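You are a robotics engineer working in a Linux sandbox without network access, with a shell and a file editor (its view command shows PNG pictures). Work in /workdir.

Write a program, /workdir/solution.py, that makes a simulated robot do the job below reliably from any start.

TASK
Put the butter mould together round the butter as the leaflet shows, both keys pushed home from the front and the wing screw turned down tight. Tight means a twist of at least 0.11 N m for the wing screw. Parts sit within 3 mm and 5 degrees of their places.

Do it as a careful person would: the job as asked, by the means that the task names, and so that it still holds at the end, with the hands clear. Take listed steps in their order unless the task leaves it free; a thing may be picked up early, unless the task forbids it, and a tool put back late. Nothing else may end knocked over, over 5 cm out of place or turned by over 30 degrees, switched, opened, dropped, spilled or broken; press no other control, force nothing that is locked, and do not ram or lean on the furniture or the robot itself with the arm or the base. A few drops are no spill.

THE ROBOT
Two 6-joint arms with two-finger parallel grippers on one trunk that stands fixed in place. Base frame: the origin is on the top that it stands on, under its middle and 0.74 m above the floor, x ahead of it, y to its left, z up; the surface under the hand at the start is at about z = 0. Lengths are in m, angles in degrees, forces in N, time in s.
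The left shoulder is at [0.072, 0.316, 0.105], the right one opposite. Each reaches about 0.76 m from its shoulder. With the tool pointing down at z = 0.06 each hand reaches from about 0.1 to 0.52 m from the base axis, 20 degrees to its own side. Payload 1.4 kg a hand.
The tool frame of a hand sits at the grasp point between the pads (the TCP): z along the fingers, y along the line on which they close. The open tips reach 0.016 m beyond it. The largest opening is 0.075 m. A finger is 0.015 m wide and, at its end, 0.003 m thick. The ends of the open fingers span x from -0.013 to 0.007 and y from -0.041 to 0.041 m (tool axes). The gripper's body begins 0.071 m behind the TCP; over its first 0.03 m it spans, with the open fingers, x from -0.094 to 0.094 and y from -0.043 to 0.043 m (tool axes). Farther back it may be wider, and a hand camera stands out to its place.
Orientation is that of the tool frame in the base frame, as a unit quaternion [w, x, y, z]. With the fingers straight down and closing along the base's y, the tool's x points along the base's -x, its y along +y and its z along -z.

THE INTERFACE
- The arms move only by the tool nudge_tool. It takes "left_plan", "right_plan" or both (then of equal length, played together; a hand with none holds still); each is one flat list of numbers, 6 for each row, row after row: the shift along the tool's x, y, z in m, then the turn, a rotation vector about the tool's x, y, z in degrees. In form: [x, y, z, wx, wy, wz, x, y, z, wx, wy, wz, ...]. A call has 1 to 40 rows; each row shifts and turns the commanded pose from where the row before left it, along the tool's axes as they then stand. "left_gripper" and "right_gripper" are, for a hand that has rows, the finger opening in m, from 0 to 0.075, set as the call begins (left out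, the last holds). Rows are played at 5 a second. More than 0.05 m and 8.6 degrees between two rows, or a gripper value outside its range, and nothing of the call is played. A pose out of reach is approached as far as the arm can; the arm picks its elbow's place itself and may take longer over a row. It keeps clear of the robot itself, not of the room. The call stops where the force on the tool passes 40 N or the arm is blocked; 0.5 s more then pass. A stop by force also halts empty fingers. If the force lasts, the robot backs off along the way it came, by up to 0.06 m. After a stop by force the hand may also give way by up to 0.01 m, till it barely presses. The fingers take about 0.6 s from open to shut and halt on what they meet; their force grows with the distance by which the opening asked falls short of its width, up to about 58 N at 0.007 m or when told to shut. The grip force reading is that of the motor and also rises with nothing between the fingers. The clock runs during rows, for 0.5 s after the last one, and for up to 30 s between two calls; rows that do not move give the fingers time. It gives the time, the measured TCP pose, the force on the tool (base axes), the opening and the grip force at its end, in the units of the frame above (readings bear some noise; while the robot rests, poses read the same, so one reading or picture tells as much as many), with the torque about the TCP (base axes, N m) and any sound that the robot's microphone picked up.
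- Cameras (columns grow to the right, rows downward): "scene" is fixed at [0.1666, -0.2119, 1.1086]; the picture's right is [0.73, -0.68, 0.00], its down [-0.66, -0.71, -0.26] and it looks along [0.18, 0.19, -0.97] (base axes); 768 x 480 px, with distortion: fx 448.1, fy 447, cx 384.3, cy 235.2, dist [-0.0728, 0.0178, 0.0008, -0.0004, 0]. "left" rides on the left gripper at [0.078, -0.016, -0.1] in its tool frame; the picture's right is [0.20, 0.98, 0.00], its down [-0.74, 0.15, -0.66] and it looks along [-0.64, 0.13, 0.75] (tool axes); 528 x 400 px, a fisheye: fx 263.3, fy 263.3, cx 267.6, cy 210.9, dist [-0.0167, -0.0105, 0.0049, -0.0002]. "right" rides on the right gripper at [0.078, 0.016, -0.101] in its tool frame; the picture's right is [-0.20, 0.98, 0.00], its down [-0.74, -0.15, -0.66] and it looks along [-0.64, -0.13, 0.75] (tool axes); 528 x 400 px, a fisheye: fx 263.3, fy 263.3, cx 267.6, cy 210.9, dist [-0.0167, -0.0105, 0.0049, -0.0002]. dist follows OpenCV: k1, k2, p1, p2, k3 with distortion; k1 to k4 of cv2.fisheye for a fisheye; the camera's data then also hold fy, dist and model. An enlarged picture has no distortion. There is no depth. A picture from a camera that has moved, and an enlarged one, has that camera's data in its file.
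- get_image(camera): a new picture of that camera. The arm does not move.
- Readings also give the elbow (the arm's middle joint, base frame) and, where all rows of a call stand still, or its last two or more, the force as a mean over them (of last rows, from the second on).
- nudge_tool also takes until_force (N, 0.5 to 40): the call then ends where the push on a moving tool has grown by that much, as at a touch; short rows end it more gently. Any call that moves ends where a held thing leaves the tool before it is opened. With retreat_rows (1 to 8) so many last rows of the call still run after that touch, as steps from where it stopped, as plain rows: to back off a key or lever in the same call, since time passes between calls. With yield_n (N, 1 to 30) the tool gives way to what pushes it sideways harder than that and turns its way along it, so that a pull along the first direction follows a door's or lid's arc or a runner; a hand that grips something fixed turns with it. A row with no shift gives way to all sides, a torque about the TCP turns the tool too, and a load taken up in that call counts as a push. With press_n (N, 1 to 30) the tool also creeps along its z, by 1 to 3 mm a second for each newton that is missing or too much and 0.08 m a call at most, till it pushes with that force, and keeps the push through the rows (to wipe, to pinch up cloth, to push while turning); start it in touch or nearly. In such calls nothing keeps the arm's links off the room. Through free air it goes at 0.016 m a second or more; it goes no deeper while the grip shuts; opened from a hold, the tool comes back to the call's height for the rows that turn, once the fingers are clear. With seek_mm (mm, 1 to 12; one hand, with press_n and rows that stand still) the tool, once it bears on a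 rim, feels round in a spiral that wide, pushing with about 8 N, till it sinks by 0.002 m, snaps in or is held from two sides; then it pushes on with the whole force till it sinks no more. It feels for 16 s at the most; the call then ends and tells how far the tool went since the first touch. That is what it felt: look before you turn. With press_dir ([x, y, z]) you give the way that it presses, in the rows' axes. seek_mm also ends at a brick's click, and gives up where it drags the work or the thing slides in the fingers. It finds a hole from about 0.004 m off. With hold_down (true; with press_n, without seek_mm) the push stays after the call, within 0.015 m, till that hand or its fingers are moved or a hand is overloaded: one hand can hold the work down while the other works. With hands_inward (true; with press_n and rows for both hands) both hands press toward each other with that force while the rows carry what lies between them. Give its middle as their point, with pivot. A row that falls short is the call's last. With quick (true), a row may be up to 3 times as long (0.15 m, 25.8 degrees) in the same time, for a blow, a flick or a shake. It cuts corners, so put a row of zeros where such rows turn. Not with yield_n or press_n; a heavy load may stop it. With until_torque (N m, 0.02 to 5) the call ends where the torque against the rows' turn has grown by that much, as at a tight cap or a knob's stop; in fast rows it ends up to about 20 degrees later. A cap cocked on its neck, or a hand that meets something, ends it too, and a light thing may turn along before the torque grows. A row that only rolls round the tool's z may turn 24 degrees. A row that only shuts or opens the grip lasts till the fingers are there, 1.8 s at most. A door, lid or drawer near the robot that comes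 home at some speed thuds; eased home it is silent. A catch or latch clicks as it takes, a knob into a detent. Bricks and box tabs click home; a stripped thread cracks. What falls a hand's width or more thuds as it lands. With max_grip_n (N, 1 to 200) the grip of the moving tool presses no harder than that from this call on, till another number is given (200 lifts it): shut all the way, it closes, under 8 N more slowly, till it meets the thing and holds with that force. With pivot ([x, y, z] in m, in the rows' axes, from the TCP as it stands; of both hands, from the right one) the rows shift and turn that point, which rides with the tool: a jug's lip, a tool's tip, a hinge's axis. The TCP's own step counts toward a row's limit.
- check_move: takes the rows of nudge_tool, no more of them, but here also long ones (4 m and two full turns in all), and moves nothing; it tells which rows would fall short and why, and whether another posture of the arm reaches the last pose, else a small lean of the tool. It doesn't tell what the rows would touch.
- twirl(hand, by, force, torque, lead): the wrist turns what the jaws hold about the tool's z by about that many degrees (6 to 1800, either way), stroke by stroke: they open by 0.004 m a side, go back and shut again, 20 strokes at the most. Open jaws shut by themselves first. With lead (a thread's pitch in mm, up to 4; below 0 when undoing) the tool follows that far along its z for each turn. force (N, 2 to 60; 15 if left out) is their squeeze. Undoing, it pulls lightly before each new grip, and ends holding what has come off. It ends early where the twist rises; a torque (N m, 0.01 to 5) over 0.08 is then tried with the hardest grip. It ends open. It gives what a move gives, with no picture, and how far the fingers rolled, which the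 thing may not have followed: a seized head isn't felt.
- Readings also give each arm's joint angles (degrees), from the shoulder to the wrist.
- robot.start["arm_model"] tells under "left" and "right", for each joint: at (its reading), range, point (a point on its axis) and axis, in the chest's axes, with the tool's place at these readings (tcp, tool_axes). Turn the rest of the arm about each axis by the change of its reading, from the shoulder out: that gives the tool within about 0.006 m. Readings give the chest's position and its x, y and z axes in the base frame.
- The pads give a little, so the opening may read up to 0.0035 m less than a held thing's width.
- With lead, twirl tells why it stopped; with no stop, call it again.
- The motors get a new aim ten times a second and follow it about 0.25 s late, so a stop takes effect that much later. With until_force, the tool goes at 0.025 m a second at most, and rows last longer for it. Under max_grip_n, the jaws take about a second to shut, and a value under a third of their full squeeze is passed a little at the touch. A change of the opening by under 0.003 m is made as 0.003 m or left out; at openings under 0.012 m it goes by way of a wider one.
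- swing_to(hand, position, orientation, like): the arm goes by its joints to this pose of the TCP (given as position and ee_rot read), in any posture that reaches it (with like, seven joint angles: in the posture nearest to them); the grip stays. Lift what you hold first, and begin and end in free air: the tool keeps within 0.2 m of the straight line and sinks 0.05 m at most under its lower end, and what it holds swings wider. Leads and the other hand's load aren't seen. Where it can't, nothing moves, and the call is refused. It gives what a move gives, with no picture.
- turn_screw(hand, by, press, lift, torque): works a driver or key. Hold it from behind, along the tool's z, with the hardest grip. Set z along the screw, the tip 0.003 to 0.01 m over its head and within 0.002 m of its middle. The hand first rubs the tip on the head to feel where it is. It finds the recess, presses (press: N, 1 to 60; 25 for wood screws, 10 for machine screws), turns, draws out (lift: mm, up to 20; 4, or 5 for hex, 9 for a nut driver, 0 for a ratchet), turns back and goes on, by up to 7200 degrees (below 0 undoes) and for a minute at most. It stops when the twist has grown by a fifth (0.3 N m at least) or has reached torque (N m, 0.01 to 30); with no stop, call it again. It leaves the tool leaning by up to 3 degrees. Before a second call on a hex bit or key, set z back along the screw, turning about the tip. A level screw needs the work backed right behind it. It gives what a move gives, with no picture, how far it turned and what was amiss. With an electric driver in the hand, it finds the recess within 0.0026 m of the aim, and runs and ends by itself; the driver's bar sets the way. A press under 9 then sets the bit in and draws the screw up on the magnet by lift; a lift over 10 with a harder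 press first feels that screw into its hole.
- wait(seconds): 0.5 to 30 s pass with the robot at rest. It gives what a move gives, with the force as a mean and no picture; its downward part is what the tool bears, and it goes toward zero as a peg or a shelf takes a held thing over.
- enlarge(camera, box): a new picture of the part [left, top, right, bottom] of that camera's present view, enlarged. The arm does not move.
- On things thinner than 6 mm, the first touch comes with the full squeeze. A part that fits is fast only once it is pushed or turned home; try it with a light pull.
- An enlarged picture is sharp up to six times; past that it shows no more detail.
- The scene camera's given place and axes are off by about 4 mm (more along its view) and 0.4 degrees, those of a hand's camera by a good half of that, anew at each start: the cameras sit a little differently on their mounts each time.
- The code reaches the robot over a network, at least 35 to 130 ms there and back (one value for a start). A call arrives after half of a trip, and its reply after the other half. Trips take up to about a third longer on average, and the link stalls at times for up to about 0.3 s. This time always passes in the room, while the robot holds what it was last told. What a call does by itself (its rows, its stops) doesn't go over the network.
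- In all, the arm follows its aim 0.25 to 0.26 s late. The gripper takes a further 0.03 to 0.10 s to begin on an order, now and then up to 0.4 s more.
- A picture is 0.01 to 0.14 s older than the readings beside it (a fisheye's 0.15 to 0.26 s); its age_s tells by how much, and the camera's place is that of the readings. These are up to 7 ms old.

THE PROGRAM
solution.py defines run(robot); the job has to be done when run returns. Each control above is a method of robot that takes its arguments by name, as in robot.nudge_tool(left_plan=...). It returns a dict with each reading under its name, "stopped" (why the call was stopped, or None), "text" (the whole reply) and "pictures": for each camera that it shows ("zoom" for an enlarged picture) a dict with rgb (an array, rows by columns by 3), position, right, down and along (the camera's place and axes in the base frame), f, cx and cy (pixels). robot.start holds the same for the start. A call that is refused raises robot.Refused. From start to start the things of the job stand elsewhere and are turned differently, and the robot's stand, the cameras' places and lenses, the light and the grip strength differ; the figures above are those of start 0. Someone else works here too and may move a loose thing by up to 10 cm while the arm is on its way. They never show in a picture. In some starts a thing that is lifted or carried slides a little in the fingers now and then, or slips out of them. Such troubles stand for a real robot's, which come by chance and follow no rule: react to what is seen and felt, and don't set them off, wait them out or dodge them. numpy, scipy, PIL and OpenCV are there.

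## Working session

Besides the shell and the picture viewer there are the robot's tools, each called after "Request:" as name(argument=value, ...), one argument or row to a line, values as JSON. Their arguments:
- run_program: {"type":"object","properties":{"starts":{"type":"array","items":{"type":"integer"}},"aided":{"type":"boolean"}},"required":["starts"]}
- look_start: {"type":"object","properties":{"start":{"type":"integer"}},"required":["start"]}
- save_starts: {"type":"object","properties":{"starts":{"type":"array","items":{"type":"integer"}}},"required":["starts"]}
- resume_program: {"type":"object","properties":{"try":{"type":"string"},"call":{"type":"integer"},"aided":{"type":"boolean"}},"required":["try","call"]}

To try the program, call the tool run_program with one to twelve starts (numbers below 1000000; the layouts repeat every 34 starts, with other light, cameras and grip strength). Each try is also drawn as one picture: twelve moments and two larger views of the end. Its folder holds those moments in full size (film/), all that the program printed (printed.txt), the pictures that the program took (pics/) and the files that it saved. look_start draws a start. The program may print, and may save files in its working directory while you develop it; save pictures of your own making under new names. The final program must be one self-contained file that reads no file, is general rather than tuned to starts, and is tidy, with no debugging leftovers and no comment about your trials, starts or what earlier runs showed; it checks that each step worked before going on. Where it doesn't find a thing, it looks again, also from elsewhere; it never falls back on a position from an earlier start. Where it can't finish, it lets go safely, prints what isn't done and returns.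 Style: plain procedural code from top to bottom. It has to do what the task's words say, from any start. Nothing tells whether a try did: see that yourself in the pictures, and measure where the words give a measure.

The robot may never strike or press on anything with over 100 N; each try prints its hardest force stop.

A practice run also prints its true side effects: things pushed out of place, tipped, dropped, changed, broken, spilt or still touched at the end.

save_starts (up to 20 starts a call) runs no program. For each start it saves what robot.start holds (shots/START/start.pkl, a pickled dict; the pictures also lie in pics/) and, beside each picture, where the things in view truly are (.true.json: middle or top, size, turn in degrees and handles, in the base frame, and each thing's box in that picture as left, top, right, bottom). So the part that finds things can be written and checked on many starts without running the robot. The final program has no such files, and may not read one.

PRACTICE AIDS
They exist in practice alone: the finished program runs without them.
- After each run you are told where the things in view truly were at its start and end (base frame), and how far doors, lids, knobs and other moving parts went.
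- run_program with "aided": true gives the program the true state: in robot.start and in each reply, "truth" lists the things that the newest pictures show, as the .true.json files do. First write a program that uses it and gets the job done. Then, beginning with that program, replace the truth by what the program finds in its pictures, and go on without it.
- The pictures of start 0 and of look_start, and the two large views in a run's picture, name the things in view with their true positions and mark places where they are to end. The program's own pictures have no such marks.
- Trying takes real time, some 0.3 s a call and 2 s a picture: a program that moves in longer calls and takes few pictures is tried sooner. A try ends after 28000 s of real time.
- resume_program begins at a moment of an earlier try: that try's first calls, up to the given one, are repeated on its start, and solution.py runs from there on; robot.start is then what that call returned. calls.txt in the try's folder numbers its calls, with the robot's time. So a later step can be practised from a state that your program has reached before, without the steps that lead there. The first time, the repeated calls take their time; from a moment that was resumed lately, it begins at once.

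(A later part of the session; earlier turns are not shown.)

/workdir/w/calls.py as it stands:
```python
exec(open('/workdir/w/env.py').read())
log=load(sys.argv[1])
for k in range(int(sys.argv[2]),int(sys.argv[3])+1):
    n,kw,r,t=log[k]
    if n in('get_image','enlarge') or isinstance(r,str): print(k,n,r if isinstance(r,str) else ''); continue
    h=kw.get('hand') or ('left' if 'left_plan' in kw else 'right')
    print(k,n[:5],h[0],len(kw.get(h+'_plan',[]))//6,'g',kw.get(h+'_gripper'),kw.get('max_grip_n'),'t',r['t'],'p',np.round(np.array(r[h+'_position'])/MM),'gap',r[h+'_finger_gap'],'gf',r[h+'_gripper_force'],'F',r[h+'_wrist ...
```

```bash
cd /workdir; cp -r s s_056; sed -n '/insert first key/,/STEP wing/p' runs/056_start84/trace.txt | cut -c1-150 | grep -v "look l key m.*\]$" | head -40; for s in 82 83 86 87 88 89 90 91; do echo "$s: $(grep -A6 "push_home" runs/056_start$s/trace.txt | grep "push_home\|seat" | tr -s ' ' | tr '\n' ' ')"; done; sed -n '/STEP wing screw$/,$p' runs/056_start85/trace.txt | cut -c1-150 | grep -v "  look" | head -50
```

```text
 526 insert first key
 530   look l base m0.76/1244 w0.71 shift [-1.7 -4.1  1. ] | load m0.73/117 off [ -3.9 -60.4  17.4] [0.6 0.2 0.1]
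 533   look l base m0.74/1218 w0.69 shift [ 0.3 -0.3 -0.2] | load m0.73/117 off [ -0.3 -56.3  17.8] [ 0.   0.  -0.1]
 537   look l base m0.76/1303 w0.72 shift [ 0.1 -1.3 -0.2] | load m0.72/117 off [  0.9 -44.1  -0.9] [-0.8  0.  -0. ]
 540   look l base m0.75/1289 w0.71 shift [-0.3 -0.4 -0.2] | load m0.71/117 off [  0.4 -44.1   0. ] [-0.4 -0.3  0.1]
 543   look l base m0.76/1283 w0.70 shift [ 0. -0.  0.] | load m0.73/117 off [ -0.7 -45.5   5.1] [ 0.3  0.4 -0.1]
 546   look l base m0.77/1278 w0.72 shift [ 0.3 -0.3 -0.5] | load m0.74/117 off [  0.4 -44.    2.4] [-0.1 -0.2 -0.1]
 549   look l base m0.76/1267 w0.71 shift [-0.5 -0.7 -0.1] | load m0.73/117 off [  0.3 -45.3   4.1] [0.2 0.3 0.1]
 552   look l base m0.76/1277 w0.71 shift [-0.2 -0.  -0. ] | load m0.74/117 off [  0.3 -44.2   2.2] [-0.1 -0.3 -0.3]
 558   feed [ 6.7 -4.5 -1. ]
 560   look l base m0.75/1030 w0.70 shift [ 0.2  0.8 -0.4] | load m0.70/117 off [ 0.  -1.4  0.4] [-1.1  0.2  0.2]
 565   look l key m0.60/214 w0.72 shift [ 0.2 -0.2 -0.2] at (100.3,-0.4,131.9,0.9)
 565   seat [0.67 0.17 0.  ]
 565 STEP second key
 565 pick right key (304.7,-186.6,0.0,34.0) grip [  0. -18.  19.] tilt 0 lean 0  up [0. 0. 1.]
 571   look r key m0.75/296 w0.74 shift [-1.1 -0.4  0.6]
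 574   look r key m0.71/329 w0.63 shift [-0.3  0.2 -0.2]
 576   gap 12.9 54.9
 580   look r | load m0.65/156 slip [-0.   0.7  0.8] [ 1.5 -0.   0.1]
 580 set_down (310.0,-175.0,0.0,-120.0)
 584   look r | load m0.69/159 slip [0.  0.  1.7] [1.1 0.  0.4]
 589 pick left key (310.0,-175.0,0.0,-120.0) grip [  0. -25.  20.] tilt -27 lean 0  up [0. 0. 1.]
 609   gap 12.9 55.0
 613   look l | load m0.78/108 slip [ 0.  -0.4  1.9] [ 0.2 -0.   0.1]
 613 insert second key
 617   look l base m0.73/1086 w0.69 shift [-0.5 -2.7 -0.5] | load m0.77/107 off [ -4.9 -56.2  13. ] [ 0.2 -0.4 -0.1]
 620   look l base m0.73/1169 w0.70 shift [-0.2 -0.3  0. ] | load m0.74/109 off [ -0.1 -54.7  16.5] [-0.2 -0.4 -0.1]
 624   look l base m0.72/1187 w0.70 shift [-0.  -0.4 -0.2] | load m0.75/107 off [  0.4 -44.4   3.9] [-0.1  0.1  0.3]
 627   look l base m0.72/1205 w0.69 shift [-0.6 -0.3 -0. ] | load m0.75/107 off [  0.4 -45.    3.1] [-0.  -0.1 -0.2]
 632   feed [ 1.3 -0.8 -0.8]
 634   look l base m0.72/975 w0.66 shift [0.  0.4 0.6] | load m0.72/93 off [ 0.8 -8.3  1.8] [0.  0.5 0.3]
 637 push_home (-99.2,-8.7,133.7,0.3)
 641   look l key m0.62/204 w0.66 shift [ 0.6  0.6 -1.9] at (-100.7,-8.7,133.7,0.4)
 644   look l key m0.63/193 w0.65 shift [-0.1 -0.1 -0.5] at (-100.7,-9.1,133.7,0.4)
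 651   look l key m0.63/205 w0.65 shift [ 0.2 -0.2  0.3] at (-99.7,-0.0,131.9,-0.2)
 651   seat [0.45 0.46 0.  ]
 651 STEP wing screw
82:  679 push_home (-99.5,-5.0,132.8,0.1)  696 seat [0.64 0.86 0. ] 
83:  752 push_home (-99.4,-7.9,133.1,0.1)  772 seat [0.55 0.62 0. ] 
86:  715 push_home (-99.8,-11.1,131.4,-0.3)  735 seat [0.9 0.55 0. ] 
87:  791 push_home (-99.7,-6.2,133.2,-0.0)  808 seat [0.35 0.32 0. ] 
88:  614 push_home (-99.9,-6.8,132.0,-0.1)  631 seat [0.43 0.55 0. ] 
89:  678 push_home (-100.5,-6.0,134.0,-0.3)  695 seat [0.66 0.47 0. ] 
90:  752 push_home (-100.4,-4.0,134.2,-0.3)  769 seat [0.24 0.56 0. ] 
91:  800 push_home (-99.5,-7.6,132.8,0.1)  817 seat [0.13 0.53 0. ] 
 744 STEP wing screw
 744 pick left screw (451.5,563.2,0.0,177.2) grip [ 0.  0. 36.] tilt -16 lean 0  up [0. 0. 1.]
 762   gap 48.6 57.7
 766 insert wing screw
 784   wriggle True
 784   feed [ 1.5 -0.2 -0.2]
 792 inspect screw
 798 TROUBLE check_seat the screw is not where it was
 798 STEP recover+
 798 inspect screw
 802 inspect screw
 806 found_at_home False
 822   fallen_near screw [324. 210.  25.] 0.13 None
 822 search screw
 870   found None 12
 870 TROUBLE refind the screw cannot be found
 870 STEP recover++
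 870 inspect screw
 874 found_at_home False
 890   fallen_near screw [324. 210.  25.] 0.13 None
 890 search screw
 938   found None 12
 938 TROUBLE refind the screw cannot be found
 938 STEP recover+++
 938 inspect screw
 942 found_at_home False
 958   fallen_near screw [324. 210.  25.] 0.13 None
 958 search screw
1006   found None 12
1006 TROUBLE refind the screw cannot be found
1006 STEP recover++++
1006 inspect screw
1010 found_at_home False
1026   fallen_near screw [324. 210.  25.] 0.13 None
1026 search screw
1074   found None 12
1074 TROUBLE refind the screw cannot be found
1074 STEP recover+++++
1074 inspect screw
1078 found_at_home False
1094   fallen_near screw [324. 210.  25.] 0.13 None
1094 search screw
1142   found None 12
1142 TROUBLE refind the screw cannot be found
1142 STEP recover++++++
1142 inspect screw
1146 found_at_home False
1162   fallen_near screw [324. 210.  25.] 0.13 None
1162 search screw
1210   found None 12
```

```bash
cd /workdir; ls; wc -l s/*; ls runs | tail -12; cat mk
```

```text
__pycache__
mk
mkr
pics
runs
s
s_031
s_036
s_040
s_044
s_045
s_053
s_056
shots
sl
solution.py
start0
tr
w
   135 s/a_geo.py
   167 s/b_shapes.py
   253 s/c_vision.py
   133 s/d_find.py
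    81 s/d_tumbled.py
   170 s/e_clear.py
   240 s/f_arm.py
   163 s/g_survey.py
   191 s/h_look.py
   325 s/i_plan.py
   537 s/j_moves.py
   191 s/k_recover.py
    42 s/y_run.py
   122 s/z_log.py
  2750 total
054_start74
055_start74
056_start82
056_start83
056_start84
056_start85
056_start86
056_start87
056_start88
056_start89
056_start90
056_start91
#!/bin/sh
cd /workdir; cat s/[a-y]_*.py > solution.py; [ "$1" = final ] || cat s/z_log.py >> solution.py
if [ "$1" = resume ]; then echo "_RESUME = ('/workdir/runs/$2/marks.pkl', '$3')" >> solution.py; [ -n "$4" ] && cat $4 >> solution.py; python3 -c "import pickle; print('call', pickle.load(open('runs/$2/marks.pkl','rb'))[0]['$3'][0])"; fi
python3 -m pyflakes solution.py 2>/dev/null; python3 -m py_compile solution.py
```

```bash
cd /workdir; grep -n "" runs/056_start85/trace.txt | sed -n '/STEP fit screw\|STEP.*screw/,$p' | cut -c1-220 | head -90
```

```text
264: 744 STEP wing screw
265: 744 pick left screw (451.5,563.2,0.0,177.2) grip [ 0.  0. 36.] tilt -16 lean 0  up [0. 0. 1.]
266: 748   look l screw m0.76/386 w0.72 shift [-5.6  0.5 -6. ]
267: 751   look l screw m0.77/430 w0.75 shift [1.7 1.7 0.9]
268: 754   look l screw m0.61/427 w0.60 shift [-0.8  1.  -0.8]
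269: 757   look l screw m0.75/427 w0.73 shift [-0.7  0.5 -0.7]
270: 760   look l screw m0.74/421 w0.73 shift [-0.1  0.6 -0.4]
271: 762   gap 48.6 57.7
272: 766   look l | load m0.78/424 slip [ 0.3 -0.3 -1.2] [ 0.3 -0.3 -0.1]
273: 766 insert wing screw
274: 770   look l bar m0.84/354 w0.74 shift [ 1.6 -1.  -2.5] | load m0.81/427 off [ 0.7 -2.7 24.3] [ 0.7 -0.   0.4]
275: 773   look l bar m0.86/364 w0.74 shift [ 0.4 -0.5 -0.5] | load m0.81/427 off [-0.1  0.  28. ] [ 0.1  0.1 -0.2]
276: 777   look l bar m0.79/368 w0.71 shift [ 0.6  0.1 -0.5] | load m0.82/425 off [-0.8  0.4 13.6] [-0.1 -0.3  0.2]
277: 780   look l bar m0.79/357 w0.70 shift [ 0.1 -0.5 -0.5] | load m0.81/429 off [ 0.1  0.3 12.7] [ 0.2  0.1 -0.2]
278: 784   wriggle True
279: 784   feed [ 1.5 -0.2 -0.2]
280: 786   look l bar m0.75/367 w0.69 shift [0.5 1.3 0.2] | load m0.82/399 off [-0.7 -0.4  2.8] [ 0.1 -0.1 -0.2]
281: 792   look l screw m0.23/359 w0.62 shift [-3.1 -1.4  1.1] at (0.7,0.6,125.5,179.5)
282: 792 inspect screw
283: 798   look r screw m0.27/307 w0.62 shift [ 4.   1.2 -5.4] at (-1.9,1.0,126.6,177.8)
284: 798 TROUBLE check_seat the screw is not where it was
285: 798 STEP recover+
286: 798 inspect screw
287: 802   look r screw m0.27/312 w0.62 shift [ 2.   5.3 -0.1] at (-1.6,1.0,126.9,177.9)
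288: 802 inspect screw
289: 806   look r screw m0.28/305 w0.62 shift [-1.2  2.9 -2.2] at (-4.5,-0.9,121.4,1.3)
290: 806 found_at_home False
291: 822   fallen_near screw [324. 210.  25.] 0.13 None
292: 822 search screw
293: 870   found None 12
294: 870 TROUBLE refind the screw cannot be found
295: 870 STEP recover++
296: 870 inspect screw
297: 874   look r screw m0.27/305 w0.62 shift [3.2 7.8 2.7] at (1.9,-1.9,123.5,-1.6)
298: 874 found_at_home False
299: 890   fallen_near screw [324. 210.  25.] 0.13 None
300: 890 search screw
301: 938   found None 12
302: 938 TROUBLE refind the screw cannot be found
303: 938 STEP recover+++
304: 938 inspect screw
305: 942   look r screw m0.26/311 w0.61 shift [4.4 8.  0.2] at (1.4,0.1,124.8,-0.5)
306: 942 found_at_home False
307: 958   fallen_near screw [324. 210.  25.] 0.13 None
308: 958 search screw
309:1006   found None 12
310:1006 TROUBLE refind the screw cannot be found
311:1006 STEP recover++++
312:1006 inspect screw
313:1010   look r screw m0.26/309 w0.62 shift [4.5 8.1 1.6] at (1.6,-0.5,124.0,-1.0)
314:1010 found_at_home False
315:1026   fallen_near screw [324. 210.  25.] 0.13 None
316:1026 search screw
317:1074   found None 12
318:1074 TROUBLE refind the screw cannot be found
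319:1074 STEP recover+++++
320:1074 inspect screw
321:1078   look r screw m0.27/306 w0.62 shift [4.1 7.4 0.5] at (0.2,-0.7,124.4,-1.5)
322:1078 found_at_home False
323:1094   fallen_near screw [324. 210.  25.] 0.13 None
324:1094 search screw
325:1142   found None 12
326:1142 TROUBLE refind the screw cannot be found
327:1142 STEP recover++++++
328:1142 inspect screw
329:1146   look r screw m0.29/304 w0.61 shift [-0.4  1.8 -3.6] at (-5.6,0.2,122.0,0.6)
330:1146 found_at_home False
331:1162   fallen_near screw [324. 210.  25.] 0.13 None
332:1162 search screw
333:1210   found None 12
334:1210 TROUBLE refind the screw cannot be found
335:1210 STEP recover+++++++
336:1210 inspect screw
337:1214   look r screw m0.28/298 w0.62 shift [-1.2  3.1 -1.2] at (-5.7,-3.0,121.1,-2.0)
338:1214 found_at_home False
339:1230   fallen_near screw [324. 210.  25.] 0.13 None
340:1230 search screw
341:1278   found None 12
342:1278 TROUBLE refind the screw cannot be found
343:1278 STEP recover++++++++
```

```bash
cd /workdir; python3 w/calls.py 056_start85 776 794; cat s/j_moves.py
```

```text
776 get_image 
777 enlarge 
778 nudge l 7 g None None t 850.6 p [341. 198. 178.] gap 0.0486 gf 57.6 F [2.3, 0.3, 2.0] 
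779 get_image 
780 enlarge 
781 nudge l 4 g None None t 852.4 p [342. 199. 174.] gap 0.0486 gf 58.2 F [2.5, -0.9, 1.8] 
782 nudge l 4 g None None t 853.8 p [341. 199. 173.] gap 0.0486 gf 57.6 F [2.0, -1.2, 5.6] 
783 nudge l 2 g None None t 854.8 p [339. 198. 173.] gap 0.0486 gf 57.9 F [-1.9, 1.1, -2.7] 
784 nudge l 2 g None None t 855.8 p [342. 199. 168.] gap 0.0486 gf 57.4 F [-3.2, 1.0, -2.7] 
785 get_image 
786 enlarge 
787 nudge l 21 g None None t 861.0 p [340. 202. 166.] gap 0.0486 gf 57.6 F [-0.4, -1.2, -0.3] 
788 nudge l 1 g 0.058 None t 862.0 p [341. 203. 165.] gap 0.0587 gf 0.0 F [-4.2, 0.4, -2.6] 
789 nudge l 4 g None None t 863.3 p [344. 203. 189.] gap 0.0587 gf 0.0 F [2.4, -1.0, 0.3] 
790 nudge l 4 g None None t 864.7 p [341. 203. 232.] gap 0.0587 gf 0.1 F [-0.7, 0.5, -2.3] 
791 get_image 
792 enlarge 
793 swing l 0 g None None t 866.6 p [341. 203. 232.] gap 0.0587 gf 0.1 F [0.9, 0.1, -0.8] 
794 nudge l 21 g None None t 871.4 p [243. 376. 254.] gap 0.0587 gf 0.0 F [0.5, -1.8, -1.7] 


# ---------------------------------------------------------------- picking up and putting down

def shut(hand, width, force=FIRM):
    """Shuts the fingers on something this wide."""
    for _ in range(4):
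        before = ARMS[hand]['gap']
        play(hand, [ARMS[hand]['aim']], 0, max_grip_n=force)
        if ARMS[hand]['gap'] < width + 0.001 or before - ARMS[hand]['gap'] < 0.0005:
            break
    if not width - (0.005 if force == FIRM else 0.007) < ARMS[hand]['gap'] < width + 0.005:
        raise Trouble(f"the {hand} fingers shut to {ARMS[hand]['gap'] / MM:.0f} mm on a thing of {width / MM:.0f} mm")


def first_station(hand, T, above, away):
    """The posture of the first look: 5 cm farther from this pose than the second, or less where the arm lacks the room."""
    for extra in (0.05, 0.025):
        try:
            q = upright_enough(hand, shift(*(above + extra) * away) @ T)
        except Trouble:
            continue
        if room(hand, q) > 0 and clearance(hand, q - ARMS[hand]['offset'], balls_of(hand), FIXTURES) > 0.008:
            return q
    return upright_enough(hand, shift(*above * away) @ T)


def approach(hand, thing, grip, opening, above, loose=0.0, away=UP):
    """Brings the open fingers round a thing from that side, looking at it on the way."""
    if ARMS[OTHER[hand]]['load'] is not thing:
        park(OTHER[hand])
    ARMS[hand]['tried'].append(joints_for(hand, thing['pose'] @ grip))
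    travel(hand, first_station(hand, thing['pose'] @ grip, above, away), away, opening)
    view = look(hand, thing, True, loose, 'on' in thing)[0]
    check_sight(thing, 0.5)
    check_neighbours(view, thing.get('on', thing))
    trim(hand)
    for _ in range(4):
        arrive(hand, upright_enough(hand, shift(*above * away) @ thing['pose'] @ grip), away)
        view = look(hand, thing, False, loose / 3)[0]
        check_sight(thing, 0.5)
        check_neighbours(view, thing.get('on', thing))
        trim(hand)
        if norm((tool(hand) - thing['pose'] @ grip)[:3, 3] - above * away) < 1.3 * MM:
            break
    slide(hand, thing['pose'] @ grip, 0.03)


def draw_back(hand):
    """Draws a held key out of its tenon, if it is in one; it is kept down on the bar, since a raised key binds."""
    key = ARMS[hand]['load']
    if key and key['kind'] == 'key' and 0.125 < key['pose'][2, 3] < 0.14:
        move_by(hand, -0.003 * UP, 0.02)
        move_by(hand, -0.045 * unit(key['pose'][:3, 1] * (1, 1, 0)), 0.02)


def grasp(hand, part, grip, kind, away, loose):
    """Comes at the part from that side and shuts the fingers on it; a leaning grip turns it square to the pads."""
    offsets = apply(part['pose'], SHAPES[part['kind']]['points']) - (part['pose'] @ grip)[:3, 3]
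    approach(hand, part, grip, kind['opening'], (offsets @ away)[norm(np.cross(offsets, away)) < 0.045].max() + 0.023, loose, away)
    shut(hand, kind['width'], kind['force'])
    held = turn('x', np.arcsin(grip[2, 1] * (abs(grip[2, 1]) < 0.5))) @ inv(grip)
    ARMS[hand].update(load=part, held=held, seat=held, grip=kind, tried=ARMS[hand]['tried'][:-1])
    part.update(match=1.0, doubts=0, confirmed=False)


def draw_out(hand, goal):
    """Draws the load out of a seat, to this pose of the tool; leaves it there if it is stuck fast."""
    part, seat = ARMS[hand]['load'], tool(hand)
    slide(hand, goal, 0.03)
    lag = (goal - tool(hand))[:3, 3]
    if norm(lag) > 0.012 and ARMS[hand]['force'] @ unit(lag) < -11:
        slide(hand, seat, 0.03)
        let_go(hand)
        part['lost'] = True
        raise Trouble(f"the {part['kind']} is stuck")


def pick(hand, part, grip, spare=None):
    loose = 1.5 * ('on' in part or part['kind'] == 'butter' or part['pose'][2, 2] < 0.99)
    grasp(hand, part, grip, spare or PARTS[part['kind']], way_out(part['pose'] @ grip), loose)
    carrier = part.pop('on', None)
    part['homes'] = [(carrier, inv(carrier['pose']) @ part['pose'])] if carrier else []
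    draw_back(hand)
    if ARMS[hand]['grip']['force'] == GENTLE:
        move_by(hand, 0.005 * UP, 0.012)  # a light grip settles anew as it takes the weight
    draw_out(hand, shift(z=0.02) @ forward(hand, ARMS[hand]['aim']))
    move_by(hand, (0.075 if carrier else 0.04) * UP, 0.08)
    glance(hand)
    check_load(hand)


def load_to(hand, pose):
    """The pose of the tool that puts its load at this pose."""
    return pose @ inv(ARMS[hand]['held'])


def let_go(hand):
    """Opens the fingers and takes them off the part, which counts as lost till they are clear of it."""
    arm = ARMS[hand]
    part = arm['load']
    part.update(pose=tool(hand) @ arm['held'], squeezed=1, lost=True)
    arm['load'] = None
    set_fingers(hand, arm['grip']['width'] + 0.008)
    move_by(hand, 0.02 * UP, 0.03)
    lift_clear(hand, 0.04)
    part['lost'] = False


def set_down(hand, pose, rise=0.0):
    """Sets the load down at a free spot, letting go this much above it."""
    part = ARMS[hand]['load']
    under = [thing for thing in standing() if distance(WALLS[thing['kind']] @ inv(thing['pose']), pose[:3, 3] - 2 * MM * UP) < 0]
    park(OTHER[hand])
    travel(hand, upright_enough(hand, load_to(hand, shift(z=rise + 0.035) @ pose)), UP)
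    if under:
        root = group_of(under[0])[0]
        relative = inv(root['pose']) @ pose
        look(hand, root, True)
        check_sight(root)
        pose = root['pose'] @ relative
    else:
        check_neighbours(glance(hand)[0])
    trim(hand)
    arrive(hand, upright_enough(hand, load_to(hand, shift(z=rise + 0.012) @ pose)), UP)
    slide(hand, load_to(hand, shift(z=rise - (0.002 if under else 0.004)) @ pose), 0.015)
    let_go(hand)
    part['pose'] = pose
    if under and root['kind'] == 'base':
        part['on'] = root


def back_off(hand, opening):
    set_fingers(hand, min(opening, 0.075))
    move_by(hand, -0.07 * tool(hand)[:3, 2])


def hand_over(giver, onward):
    """Passes a part that was taken with a spare grip to the other hand, which takes it the right way round."""
    arm, taker, part = ARMS[giver], OTHER[giver], ARMS[giver]['load']
    _, pose, grip = choose_meeting(giver, part['kind'], inv(arm['held']), arm['grip']['width'], onward)
    if grip is None:
        part['doubts'] = 2
        raise Trouble(f"the {taker} hand cannot take over the {part['kind']}")
    park(taker)
    travel(giver, joints_for(giver, load_to(giver, pose)), UP)
    glance(giver)
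    check_load(giver)
    try:
        grasp(taker, part, grip, PARTS[part['kind']], -(part['pose'] @ grip)[:3, 2], 4.0)
    except Trouble:
        part.update(lost=False, doubts=2)
        back_off(taker, PARTS[part['kind']]['opening'])
        raise
    arm['load'], part['homes'] = None, []
    back_off(giver, arm['grip']['width'] + 0.012)
    park(giver)
    glance(taker)
    check_load(taker)


def empty_hands():
    """Sets down whatever a hand holds."""
    for hand, arm in ARMS.items():
        if arm['load']:
            set_down(hand, *spot_for_load(hand))


def push(part):
    """Slides a part that no hand can take to where one can."""
    choice = choose_push(part)
    if not choice:
        part['berth'] = 12
        of_kind('base')[0].pop('site', None)
        raise Trouble(f"no hand can reach the {part['kind']}")
    hand, T, bear, way = choice
    approach(hand, part, inv(part['pose']) @ T, 0, 0.045, 1.5 * ('on' in part), way_out(T))
    move_by(hand, -bear * UP, 0.02)
    move_by(hand, way, 0.03)
    move_by(hand, 0.06 * way_out(T) - 0.01 * unit(way))
    part.update(pose=shift(*way - 0.012 * unit(way)) @ part['pose'], lost=True)
    find_lost()


def relay(part, onward, keep_out=()):
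    """Brings a part to a spot, or into a hand, from which it gets to its place more easily."""
    if takeable(part, part['pose']) > 0 or part['kind'] == 'butter':
        hand, grip, pose = choose_relay(part, onward, keep_out)
        pick(hand, part, grip)
        return set_down(hand, pose)
    choice = choose_spare(part, onward)
    if not choice:
        return push(part)
    pick(choice[0], part, *choice[1:])
    hand_over(choice[0], onward)


# ---------------------------------------------------------------- putting a part in its place

ASIDES = np.array([(0, 0, 0), (0, 0.5, 2), (1.2, -0.5, 1), (-1.2, 0.8, 1), (2, 0, 2.5), (-2, -0.8, 0)]) * MM


def align(hand, guide, place, away, tolerance, looking=True):
    """Moves the load till the pictures, else the readings, show it at this place, given in the guide's frame; the way in counts less."""
    for _ in range(6):
        arrive(hand, upright_enough(hand, load_to(hand, guide['pose'] @ place)), guide['pose'][:3, :3] @ away)
        if looking:
            look(hand, guide)
            check_sight(guide)
            check_load(hand)
        trim(hand)
        if norm(load_miss(hand, guide, place) * (1 - 0.8 * np.abs(away))).max() < tolerance:
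            return


def load_miss(hand, guide, place):
    """How far each corner of the load is from this place, in the guide's axes."""
    return misplacement(ARMS[hand]['load']['kind'], tool(hand) @ ARMS[hand]['held'], guide['pose'] @ place) @ place[:3, :3].T


def wriggle(hand, guide):
    """Feels sideways and round with a load that is held up, bearing down lightly; True once it sinks."""
    T, height = forward(hand, ARMS[hand]['aim']), tool(hand)[2, 3]
    about = flat(*(T @ ARMS[hand]['held'])[:2, 3], yaw_of(guide['pose']))
    for size, (x, y, yaw), sign in product((1, 1.75), ((0, 2 * MM, 0), (2 * MM, 0, 0), (0, 0, 1.5 * DEG)), (1, -1)):
        slide(hand, shift(z=height - 0.005 - T[2, 3]) @ about @ flat(*np.multiply((x, y, yaw), size * sign)) @ inv(about) @ T, 0.012)
        if tool(hand)[2, 3] < height - 0.0025:
            return True
    return False


def feed(hand, guide, place, start, end, bear):
    """Slides the load from one shift off its place to the other, a little at a time, till it is held up for good."""
    way, length = guide['pose'][:3, :3] @ unit(end - start), norm(end - start)
    wriggles = 0 if bear or ARMS[hand]['load']['kind'] == 'butter' else 2
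    for share in np.linspace(0, 1, int(length / 0.009) + 2)[1:]:
        offset = start + share * (end - start) - np.interp(share, (0.45, 0.75), (bear, 0)) * UP
        before = tool(hand)
        slide(hand, load_to(hand, guide['pose'] @ shift(*offset) @ place), 0.012)
        lag, progress = (forward(hand, ARMS[hand]['aim']) - tool(hand))[:3, 3] @ way, (tool(hand) - before)[:3, 3] @ way
        if lag > 0.004 + bear * (2 if progress < 0.0025 else 4.5):
            if not wriggles or (load_miss(hand, guide, place) - end)[:, 2].max() < 0.004 or not wriggle(hand, guide):
                return
            wriggles -= 1


def let_go_height(hand, pose, task):
    """How far above this pose the load has to be let go for the fingers to keep clear."""
    heights = np.linspace(*task['let_go'], 14)
    balls = releasing_balls(hand, task['kind'])
    spare = distance(obstacles(standing()), apply(load_to(hand, shift(z=heights) @ pose), balls[:, :3])) - balls[:, 3]
    return heights[np.argmax(np.r_[spare.min(1)[:-1] > 2.5 * MM, True])]


def snug_up(hand):
    """Draws a side toward the end by which it is held, so that its far end cannot stay on the groove's rim."""
    move_by(hand, 0.035 * (tool(hand) - tool(hand) @ ARMS[hand]['held'])[:3, 3] * (1, 1, 0), 0.012)


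def insert(hand, guide, place, task):
    """Puts the load in its place, given in the guide's frame; where it catches, draws back and aims anew, a little aside."""
    arm = ARMS[hand]
    hover, near, away = task['hover'], task['near'], unit(np.sign(task['hover']))
    way_out = np.eye(3)[np.abs(near).argmax()] * np.sign(near)
    beside = task['beside'] * SIDE[hand] * (place @ inv(arm['held']))[:3, 1]
    park(OTHER[hand])
    over = guide['pose'] @ shift(*hover + beside) @ place
    for rise in (0.17 - over[2, 3], 0) if over[2, 3] < 0.13 else (0,):
        travel(hand, upright_enough(hand, load_to(hand, shift(z=rise) @ guide['pose'] @ shift(*hover + beside) @ place)), UP)
        look(hand, guide, True)
        check_sight(guide)
    trim(hand)
    base = guide.get('on', guide)
    arm['load']['homes'].insert(0, (base, inv(base['pose']) @ guide['pose'] @ place))
    for aside in ASIDES - np.outer(ASIDES @ way_out, way_out):
        align(hand, guide, shift(*hover + beside) @ place, UP, 3 * MM)
        slide(hand, load_to(hand, guide['pose'] @ shift(*near + beside + (hover - near) * (0.4, 0.4, 0.15)) @ place))
        if task['beside']:
            align(hand, guide, shift(*near + beside) @ place, away, 1.2 * MM)
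        align(hand, guide, shift(*near + aside) @ place, away, 0.6 * MM, not task['beside'])
        height = let_go_height(hand, guide['pose'] @ place, task)
        feed(hand, guide, place, way_out * (near @ way_out) + aside, way_out * height + aside, task['bear'])
        look(hand, guide)
        short = load_miss(hand, guide, place) @ way_out
        within = np.interp(height, task['let_go'], task['within'])
        if short.max() < max(height + 0.012, within) and short.mean() < within:
            return
        for station in (*np.outer((short.mean(), near @ way_out), way_out) - task['bear'] / 2 * UP, hover):
            draw_out(hand, load_to(hand, guide['pose'] @ shift(*station) @ place))
        glance(hand)
        check_load(hand)
    arm['tried'].append(joints_for(hand, load_to(hand, guide['pose'] @ place)))
    arm['load']['doubts'] = sum(np.abs(q - arm['tried'][-1]).max() < 12 * DEG for q in arm['tried'])
    raise Trouble(f"the {task['name']} does not go in")


def nearest_place(part, base, task):
    return min(base['pose'] @ task['places'], key=lambda place: norm(misplacement(part['kind'], part['pose'], place)).max())


def in_place(part, base, task):
    """Whether the part, as last seen, sits in its place; the screw need only stand in its hole."""
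    if part.get('on') is not base:
        return False
    if part['kind'] == 'screw':
        at = inv(base['pose']) @ part['pose']
        return norm(at[:2, 3]) < 0.02 and 0.105 < at[2, 3] < 0.1255 and at[2, 2] > np.cos(8 * DEG)
    miss = misplacement(part['kind'], part['pose'], nearest_place(part, base, task))
    raised, drawn = part['kind'] in BOARDS and miss[:, 2].max() > 0.0035, part['kind'] == 'key' and abs(miss[:, 1].mean()) > 0.002
    return norm(miss).max() < 0.005 and not raised and not drawn


def sticks_out(part, base, task):
    """Whether the part is a key that lies in its tenon without being home."""
    if part['kind'] != 'key' or part.get('on') is not base or in_place(part, base, task):
        return False
    miss = misplacement('key', part['pose'], nearest_place(part, base, task))
    return bool(np.all(np.abs(miss.mean(0)) < (0.004, 0.028, 0.006)) and np.ptp(miss, axis=0).max() < 0.015)


def push_home(key, base, task):
    """Pushes a key that sticks out of its tenon by its head, with shut fingers; gives the hand."""
    place, body, options = nearest_place(key, base, task), SHAPES['key'], []
    short, way = -(inv(place) @ key['pose'])[1, 3], place[:3, 1]
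    for hand in SIDE:
        balls, grips = gripper_balls(hand, 0), PARTS['key']['grips'][PARTS['key']['final']]
        tips = apply(grips, balls[:, :3])
        foremost = np.where(tips[..., 2] < body['high'][2], tips[..., 1], -1).max(1)
        home = place @ shift(y=body['low'][1] - foremost) @ grips
        start = shift(*-(short + 0.008) * way) @ home
        merit = merits(hand, [*taking_stations(start), home], balls, obstacles(standing(key)), 1.5 * DEG)
        options += [(merit.max(), hand, start[merit.argmax()])]
    merit, hand, start = max(options, key=lambda option: option[0])
    if merit < 0:
        base.pop('site', None)
        raise Trouble(f"no hand can push the {task['name']} home")
    approach(hand, key, inv(key['pose']) @ start, 0, 0.04, 1.0)
    move_by(hand, (short + 0.016) * way, 0.012)
    move_by(hand, -0.016 * way, 0.03)
    lift_clear(hand, 0.05)
    set_fingers(hand, PARTS['key']['opening'])
    return hand


def check_seat(hand, part, base, task):
    """Looks at a part that was just let go; at a board, or at one that does not seem to sit in its place, also from a better viewpoint."""
    expected = inv(base['pose']) @ part['pose']
    look(hand, part, True, 1.0, True)
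    if part['kind'] in BOARDS or has_moved(base) or not shows(part) or not in_place(part, base, task):
        part['pose'] = base['pose'] @ expected
        inspect(part)
        check_sight(part)
    if not in_place(part, base, task):
        raise Trouble(f"the {task['name']} does not sit in its place")


def fetch(part, base, task):
    """Gets the part into a hand that can put it in its place, by way of free spots if need be."""
    for _ in range(8):
        onward = onward_merits(part, base, task)
        if onward.max() < 0:
            base.pop('site', None)
            break
        for hand, arm in ARMS.items():
            if arm['load'] is part and arm['grip'] is not PARTS[part['kind']]:
                hand_over(hand, onward)
        for hand, arm in ARMS.items():
            if arm['load'] is part and placing_merits(hand, part, base, task, inv(arm['held'])[None]).max() > 0:
                return hand
        empty_hands()
        choice = choose_grip(part, onward)
        if choice:
            pick(choice[0], part, choice[1])
            return choice[0]
        relay(part, onward)
    raise Trouble(f"no grip takes the {task['name']} to its place")


def next_part(base, task):
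    """Of two like parts the one in hand comes first, then one that is already on the base, then the one that is easier to get."""
    parts = unplaced(task['kind'])
    return max(parts, key=lambda part: (any(arm['load'] is part for arm in ARMS.values()), part.get('on') is base,
                                        choose_grip(part, onward_merits(part, base, task)) is not None, takeable(part, part['pose']) > 0))


def put_in(part, base, task):
    """Fetches the part, puts it in its place and lets go; gives the hand."""
    hand = fetch(part, base, task)
    merit = placing_merits(hand, part, base, task, inv(ARMS[hand]['held'])[None])[:, 0]
    if part['kind'] == 'screw':
        start_screw(hand, base, task, merit > min(0, merit.max() - 1e-6))
    else:
        insert(hand, base, task['places'][merit.argmax()], task)
    if part['kind'] == 'side':
        snug_up(hand)
    let_go(hand)
    part['on'] = base
    return hand


def fit_part(base, task):
    part = next_part(base, task)
    if not in_place(part, base, task):
        if not sticks_out(part, base, task):
            hand = put_in(part, base, task)
        if sticks_out(part, base, task):
            hand = push_home(part, base, task)
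        part['pose'] = part['pose'] if part['kind'] == 'screw' else nearest_place(part, base, task)
        check_seat(hand, part, base, task)
    part.update(task=task['name'], pose=part['pose'] if part['kind'] == 'screw' else nearest_place(part, base, task))


# ---------------------------------------------------------------- the wing screw

PITCH = 0.002
TWISTS = dict(free=[0.09], calm=12, stiff=0)  # torque readings of the free-running screw; degrees turned since the last twist, and against a firm one


def helix(hand, bar, T, angles):
    """The postures that turn the tool from this pose clockwise about the bar's hole, leaning a little if need be, as far as the joints allow."""
    poses = bar['pose'] @ shift(z=-PITCH * angles / (2 * np.pi)) @ turn('z', -angles) @ inv(bar['pose']) @ T
    q = joints_for(hand, leaning(hand, poses, np.arange(0, 8, 0.25) * DEG))
    fine = leeway(q - ARMS[hand]['offset']) > 1.2 * DEG
    return q[np.arange(len(q)), fine.argmax(1)][np.cumprod(fine.any(1)) > 0]


def start_screw(hand, base, task, usable):
    """Sets the screw into the bar's hole, turned so that the same grip can give it its first part of a turn."""
    arm, bar, places = ARMS[hand], of_kind('bar')[0], base['pose'] @ task['places'][usable]
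    angles = np.arange(0, 100, 5) * DEG

    def first_turn(T):
        q = helix(hand, bar, T, angles)
        return q[np.cumprod(clearance(hand, q, balls_of(hand)[:len(gripper_balls(hand, 0))], obstacles(standing())) > 3 * MM) > 0]

    place = max(places, key=lambda place: len(first_turn(load_to(hand, place))) + joint_room(hand, [load_to(hand, shift(*task['near']) @ place)]) / (2 * DEG))
    insert(hand, bar, inv(bar['pose']) @ place, task)
    play(hand, [arm['aim'], *first_turn(forward(hand, arm['aim']))])


def screw_height(screw, bar):
    """How high the screw's tip is over the bar's underside."""
    return (inv(bar['pose']) @ screw['pose'])[2, 3]


def stroke(hand, bar, sweep):
    """Turns the gripped screw by this angle, in small strides once the twist rises; True when it stands against its stop."""
    q = helix(hand, bar, forward(hand, ARMS[hand]['aim']), np.arange(0, sweep, DEG))
    k, twist = 0, 0
    while k < len(q) - 1:
        stride = 10 if TWISTS['calm'] >= 12 else 2 if twist < 0.25 else 1
        k = min(k + stride, len(q) - 1)
        reading = play(hand, [q[k]])[hand + '_wrist_torque'][2]
        twist = reading - np.median(TWISTS['free'])
        TWISTS['free'] += [reading] * (stride == 10)
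        TWISTS['stiff'] += stride * (twist > 0.2)
        TWISTS['calm'] = (TWISTS['calm'] + stride) * (twist < 0.07)
        if twist > 0.42 or TWISTS['stiff'] > 120:
            regain(hand)
            return True
    return False


def turn_down(screw, bar):
    """Turns the screw by half turns, taking the wing anew for each, till it stands against its stop."""
    hand, at = max(SIDE, key=lambda hand: turning_room(hand, bar['pose'])), None
    for _ in range(20):
        middle = turning_poses(hand, bar['pose'], 0.0)
        start = wrap(2 * (yaw_of(screw['pose']) + np.pi / 2 - yaw_of(middle) - 15 * DEG)) / 2 + 15 * DEG
        screw['pose'] = bar['pose'] @ shift(z=screw_height(screw, bar)) @ turn('z', yaw_of(screw['pose']) - yaw_of(bar['pose']))
        if at is None:
            approach(hand, screw, inv(screw['pose']) @ turning_poses(hand, bar['pose'], start), 0.072, 0.045, 1.0)
        else:
            back = upright_enough(hand, turning_poses(hand, bar['pose'], np.linspace(at, start, 24)))
            play(hand, [*back, back[-1]])
            look(hand, screw, True, 1.0)
            check_sight(screw)
            slide(hand, turning_poses(hand, bar['pose'], start))
        shut(hand, PARTS['screw']['width'])
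        held = inv(tool(hand)) @ screw['pose']
        screw['stopped'] = stroke(hand, bar, start + 91 * DEG)
        screw['pose'], at = tool(hand) @ held, wrap(yaw_of(tool(hand)) - yaw_of(middle))
        set_fingers(hand, 0.072)
        if screw['stopped']:
            return move_by(hand, 0.05 * UP)
    raise Trouble('the wing screw does not get tight')


def tighten(base, screw, bar):
    if not in_place(screw, base, STEPS[-1]):
        screw.pop('task', None)
        fit_part(base, STEPS[-1])
    if not screw.get('stopped'):
        turn_down(screw, bar)
    inspect(screw)
    check_sight(screw)
    if screw_height(screw, bar) > 0.0015:
        screw['stopped'] = False
        raise Trouble('the wing screw binds before it is down')


# ---------------------------------------------------------------- sliding the base to where the hands can work on it

def drag(hand, base, grip, way):
    """Takes the base by a post and slides it through these poses."""
    arm = ARMS[hand]
    approach(hand, base, grip, 0.075, 0.085)
    shut(hand, 0.0317 if abs(grip[1, 1]) > 0.5 else 0.0239)
    held = inv(tool(hand)) @ base['pose']
    q = upright_enough(hand, shift(z=0.001) @ np.array(way) @ grip)
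    q[1:-1] = (q[:-2] + 2 * q[1:-1] + q[2:]) / 4
    play(hand, paced(hand, [arm['aim'], *q[1:]], 0.06))
    for _ in range(2):
        trim(hand, 8 * DEG)
        play(hand, [arm['aim']] * 2)
    arm.update(sag=np.zeros(6), pull=np.zeros(6))
    play(hand, [arm['q']] * 2)
    base['pose'] = level(tool(hand) @ held)
    set_fingers(hand, 0.075)
    move_by(hand, 0.1 * UP, 0.08)
    look(hand, base, True)
    check_sight(base, 0.5)


def arrange_base(base):
    for _ in range(10):
        way = plan_base(base)
        if not way:
            return
        empty_hands()
        part = in_the_way(base, way)
        if part:
            relay(part, np.ones((2, len(PARTS[part['kind']]['grips']))), [dict(kind='base', pose=pose) for pose, _ in way])
        else:
            first = way[0][1]
            count = next((k for k, (_, grip) in enumerate(way) if grip != first), len(way))
            drag(list(SIDE)[first // 8], base, POST_GRIPS[first % 8], [pose for pose, _ in way[:count]])
```

```bash
cd /workdir; cat w/raw.py; cat runs/056_start85/calls.txt | sed -n '776,795p' | cut -c1-260; ls runs/056_start85/pics | sed -n '1,5p'; ls runs/056_start85/pics | grep -E "^7[78]|^79"
```

```text
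exec(open('/workdir/w/env.py').read())
ims=[];lab=[];last=None
for a in sys.argv[1:]:
    run,c=a.split(':')
    if run!=last: L=load(run); last=run
    n=int(c)
    while not (isinstance(L[n][2],dict) and L[n][2]['pictures']): n+=1
    ims.append(list(L[n][2]['pictures'].values())[0]['rgb']); lab.append(f'{run[4:]}:{n}')
sheet(ims,'/workdir/w/a.png',min(len(ims),3),None,lab)
776 848.3 s get_image
777 848.4 s enlarge
778 850.6 s nudge_tool
779 850.7 s get_image
780 850.8 s enlarge
781 852.4 s nudge_tool
782 853.8 s nudge_tool
783 854.8 s nudge_tool
784 855.8 s nudge_tool
785 855.8 s get_image
786 855.9 s enlarge
787 861.0 s nudge_tool
788 862.0 s nudge_tool
789 863.3 s nudge_tool
790 864.7 s nudge_tool
791 864.8 s get_image
792 865.0 s enlarge
793 866.6 s swing_to
794 871.4 s nudge_tool
795 872.2 s swing_to
000_left.json
000_left.png
000_right.json
000_right.png
000_scene.json
775_left.json
775_left.png
776_zoom.json
776_zoom.png
778_left.json
778_left.png
779_zoom.json
779_zoom.png
781_left.json
781_left.png
782_zoom.json
782_zoom.png
784_left.json
784_left.png
785_zoom.json
785_zoom.png
792_left.json
792_left.png
793_zoom.json
793_zoom.png
796_left.json
796_left.png
797_zoom.json
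797_zoom.png
799_left.json
799_left.png
```

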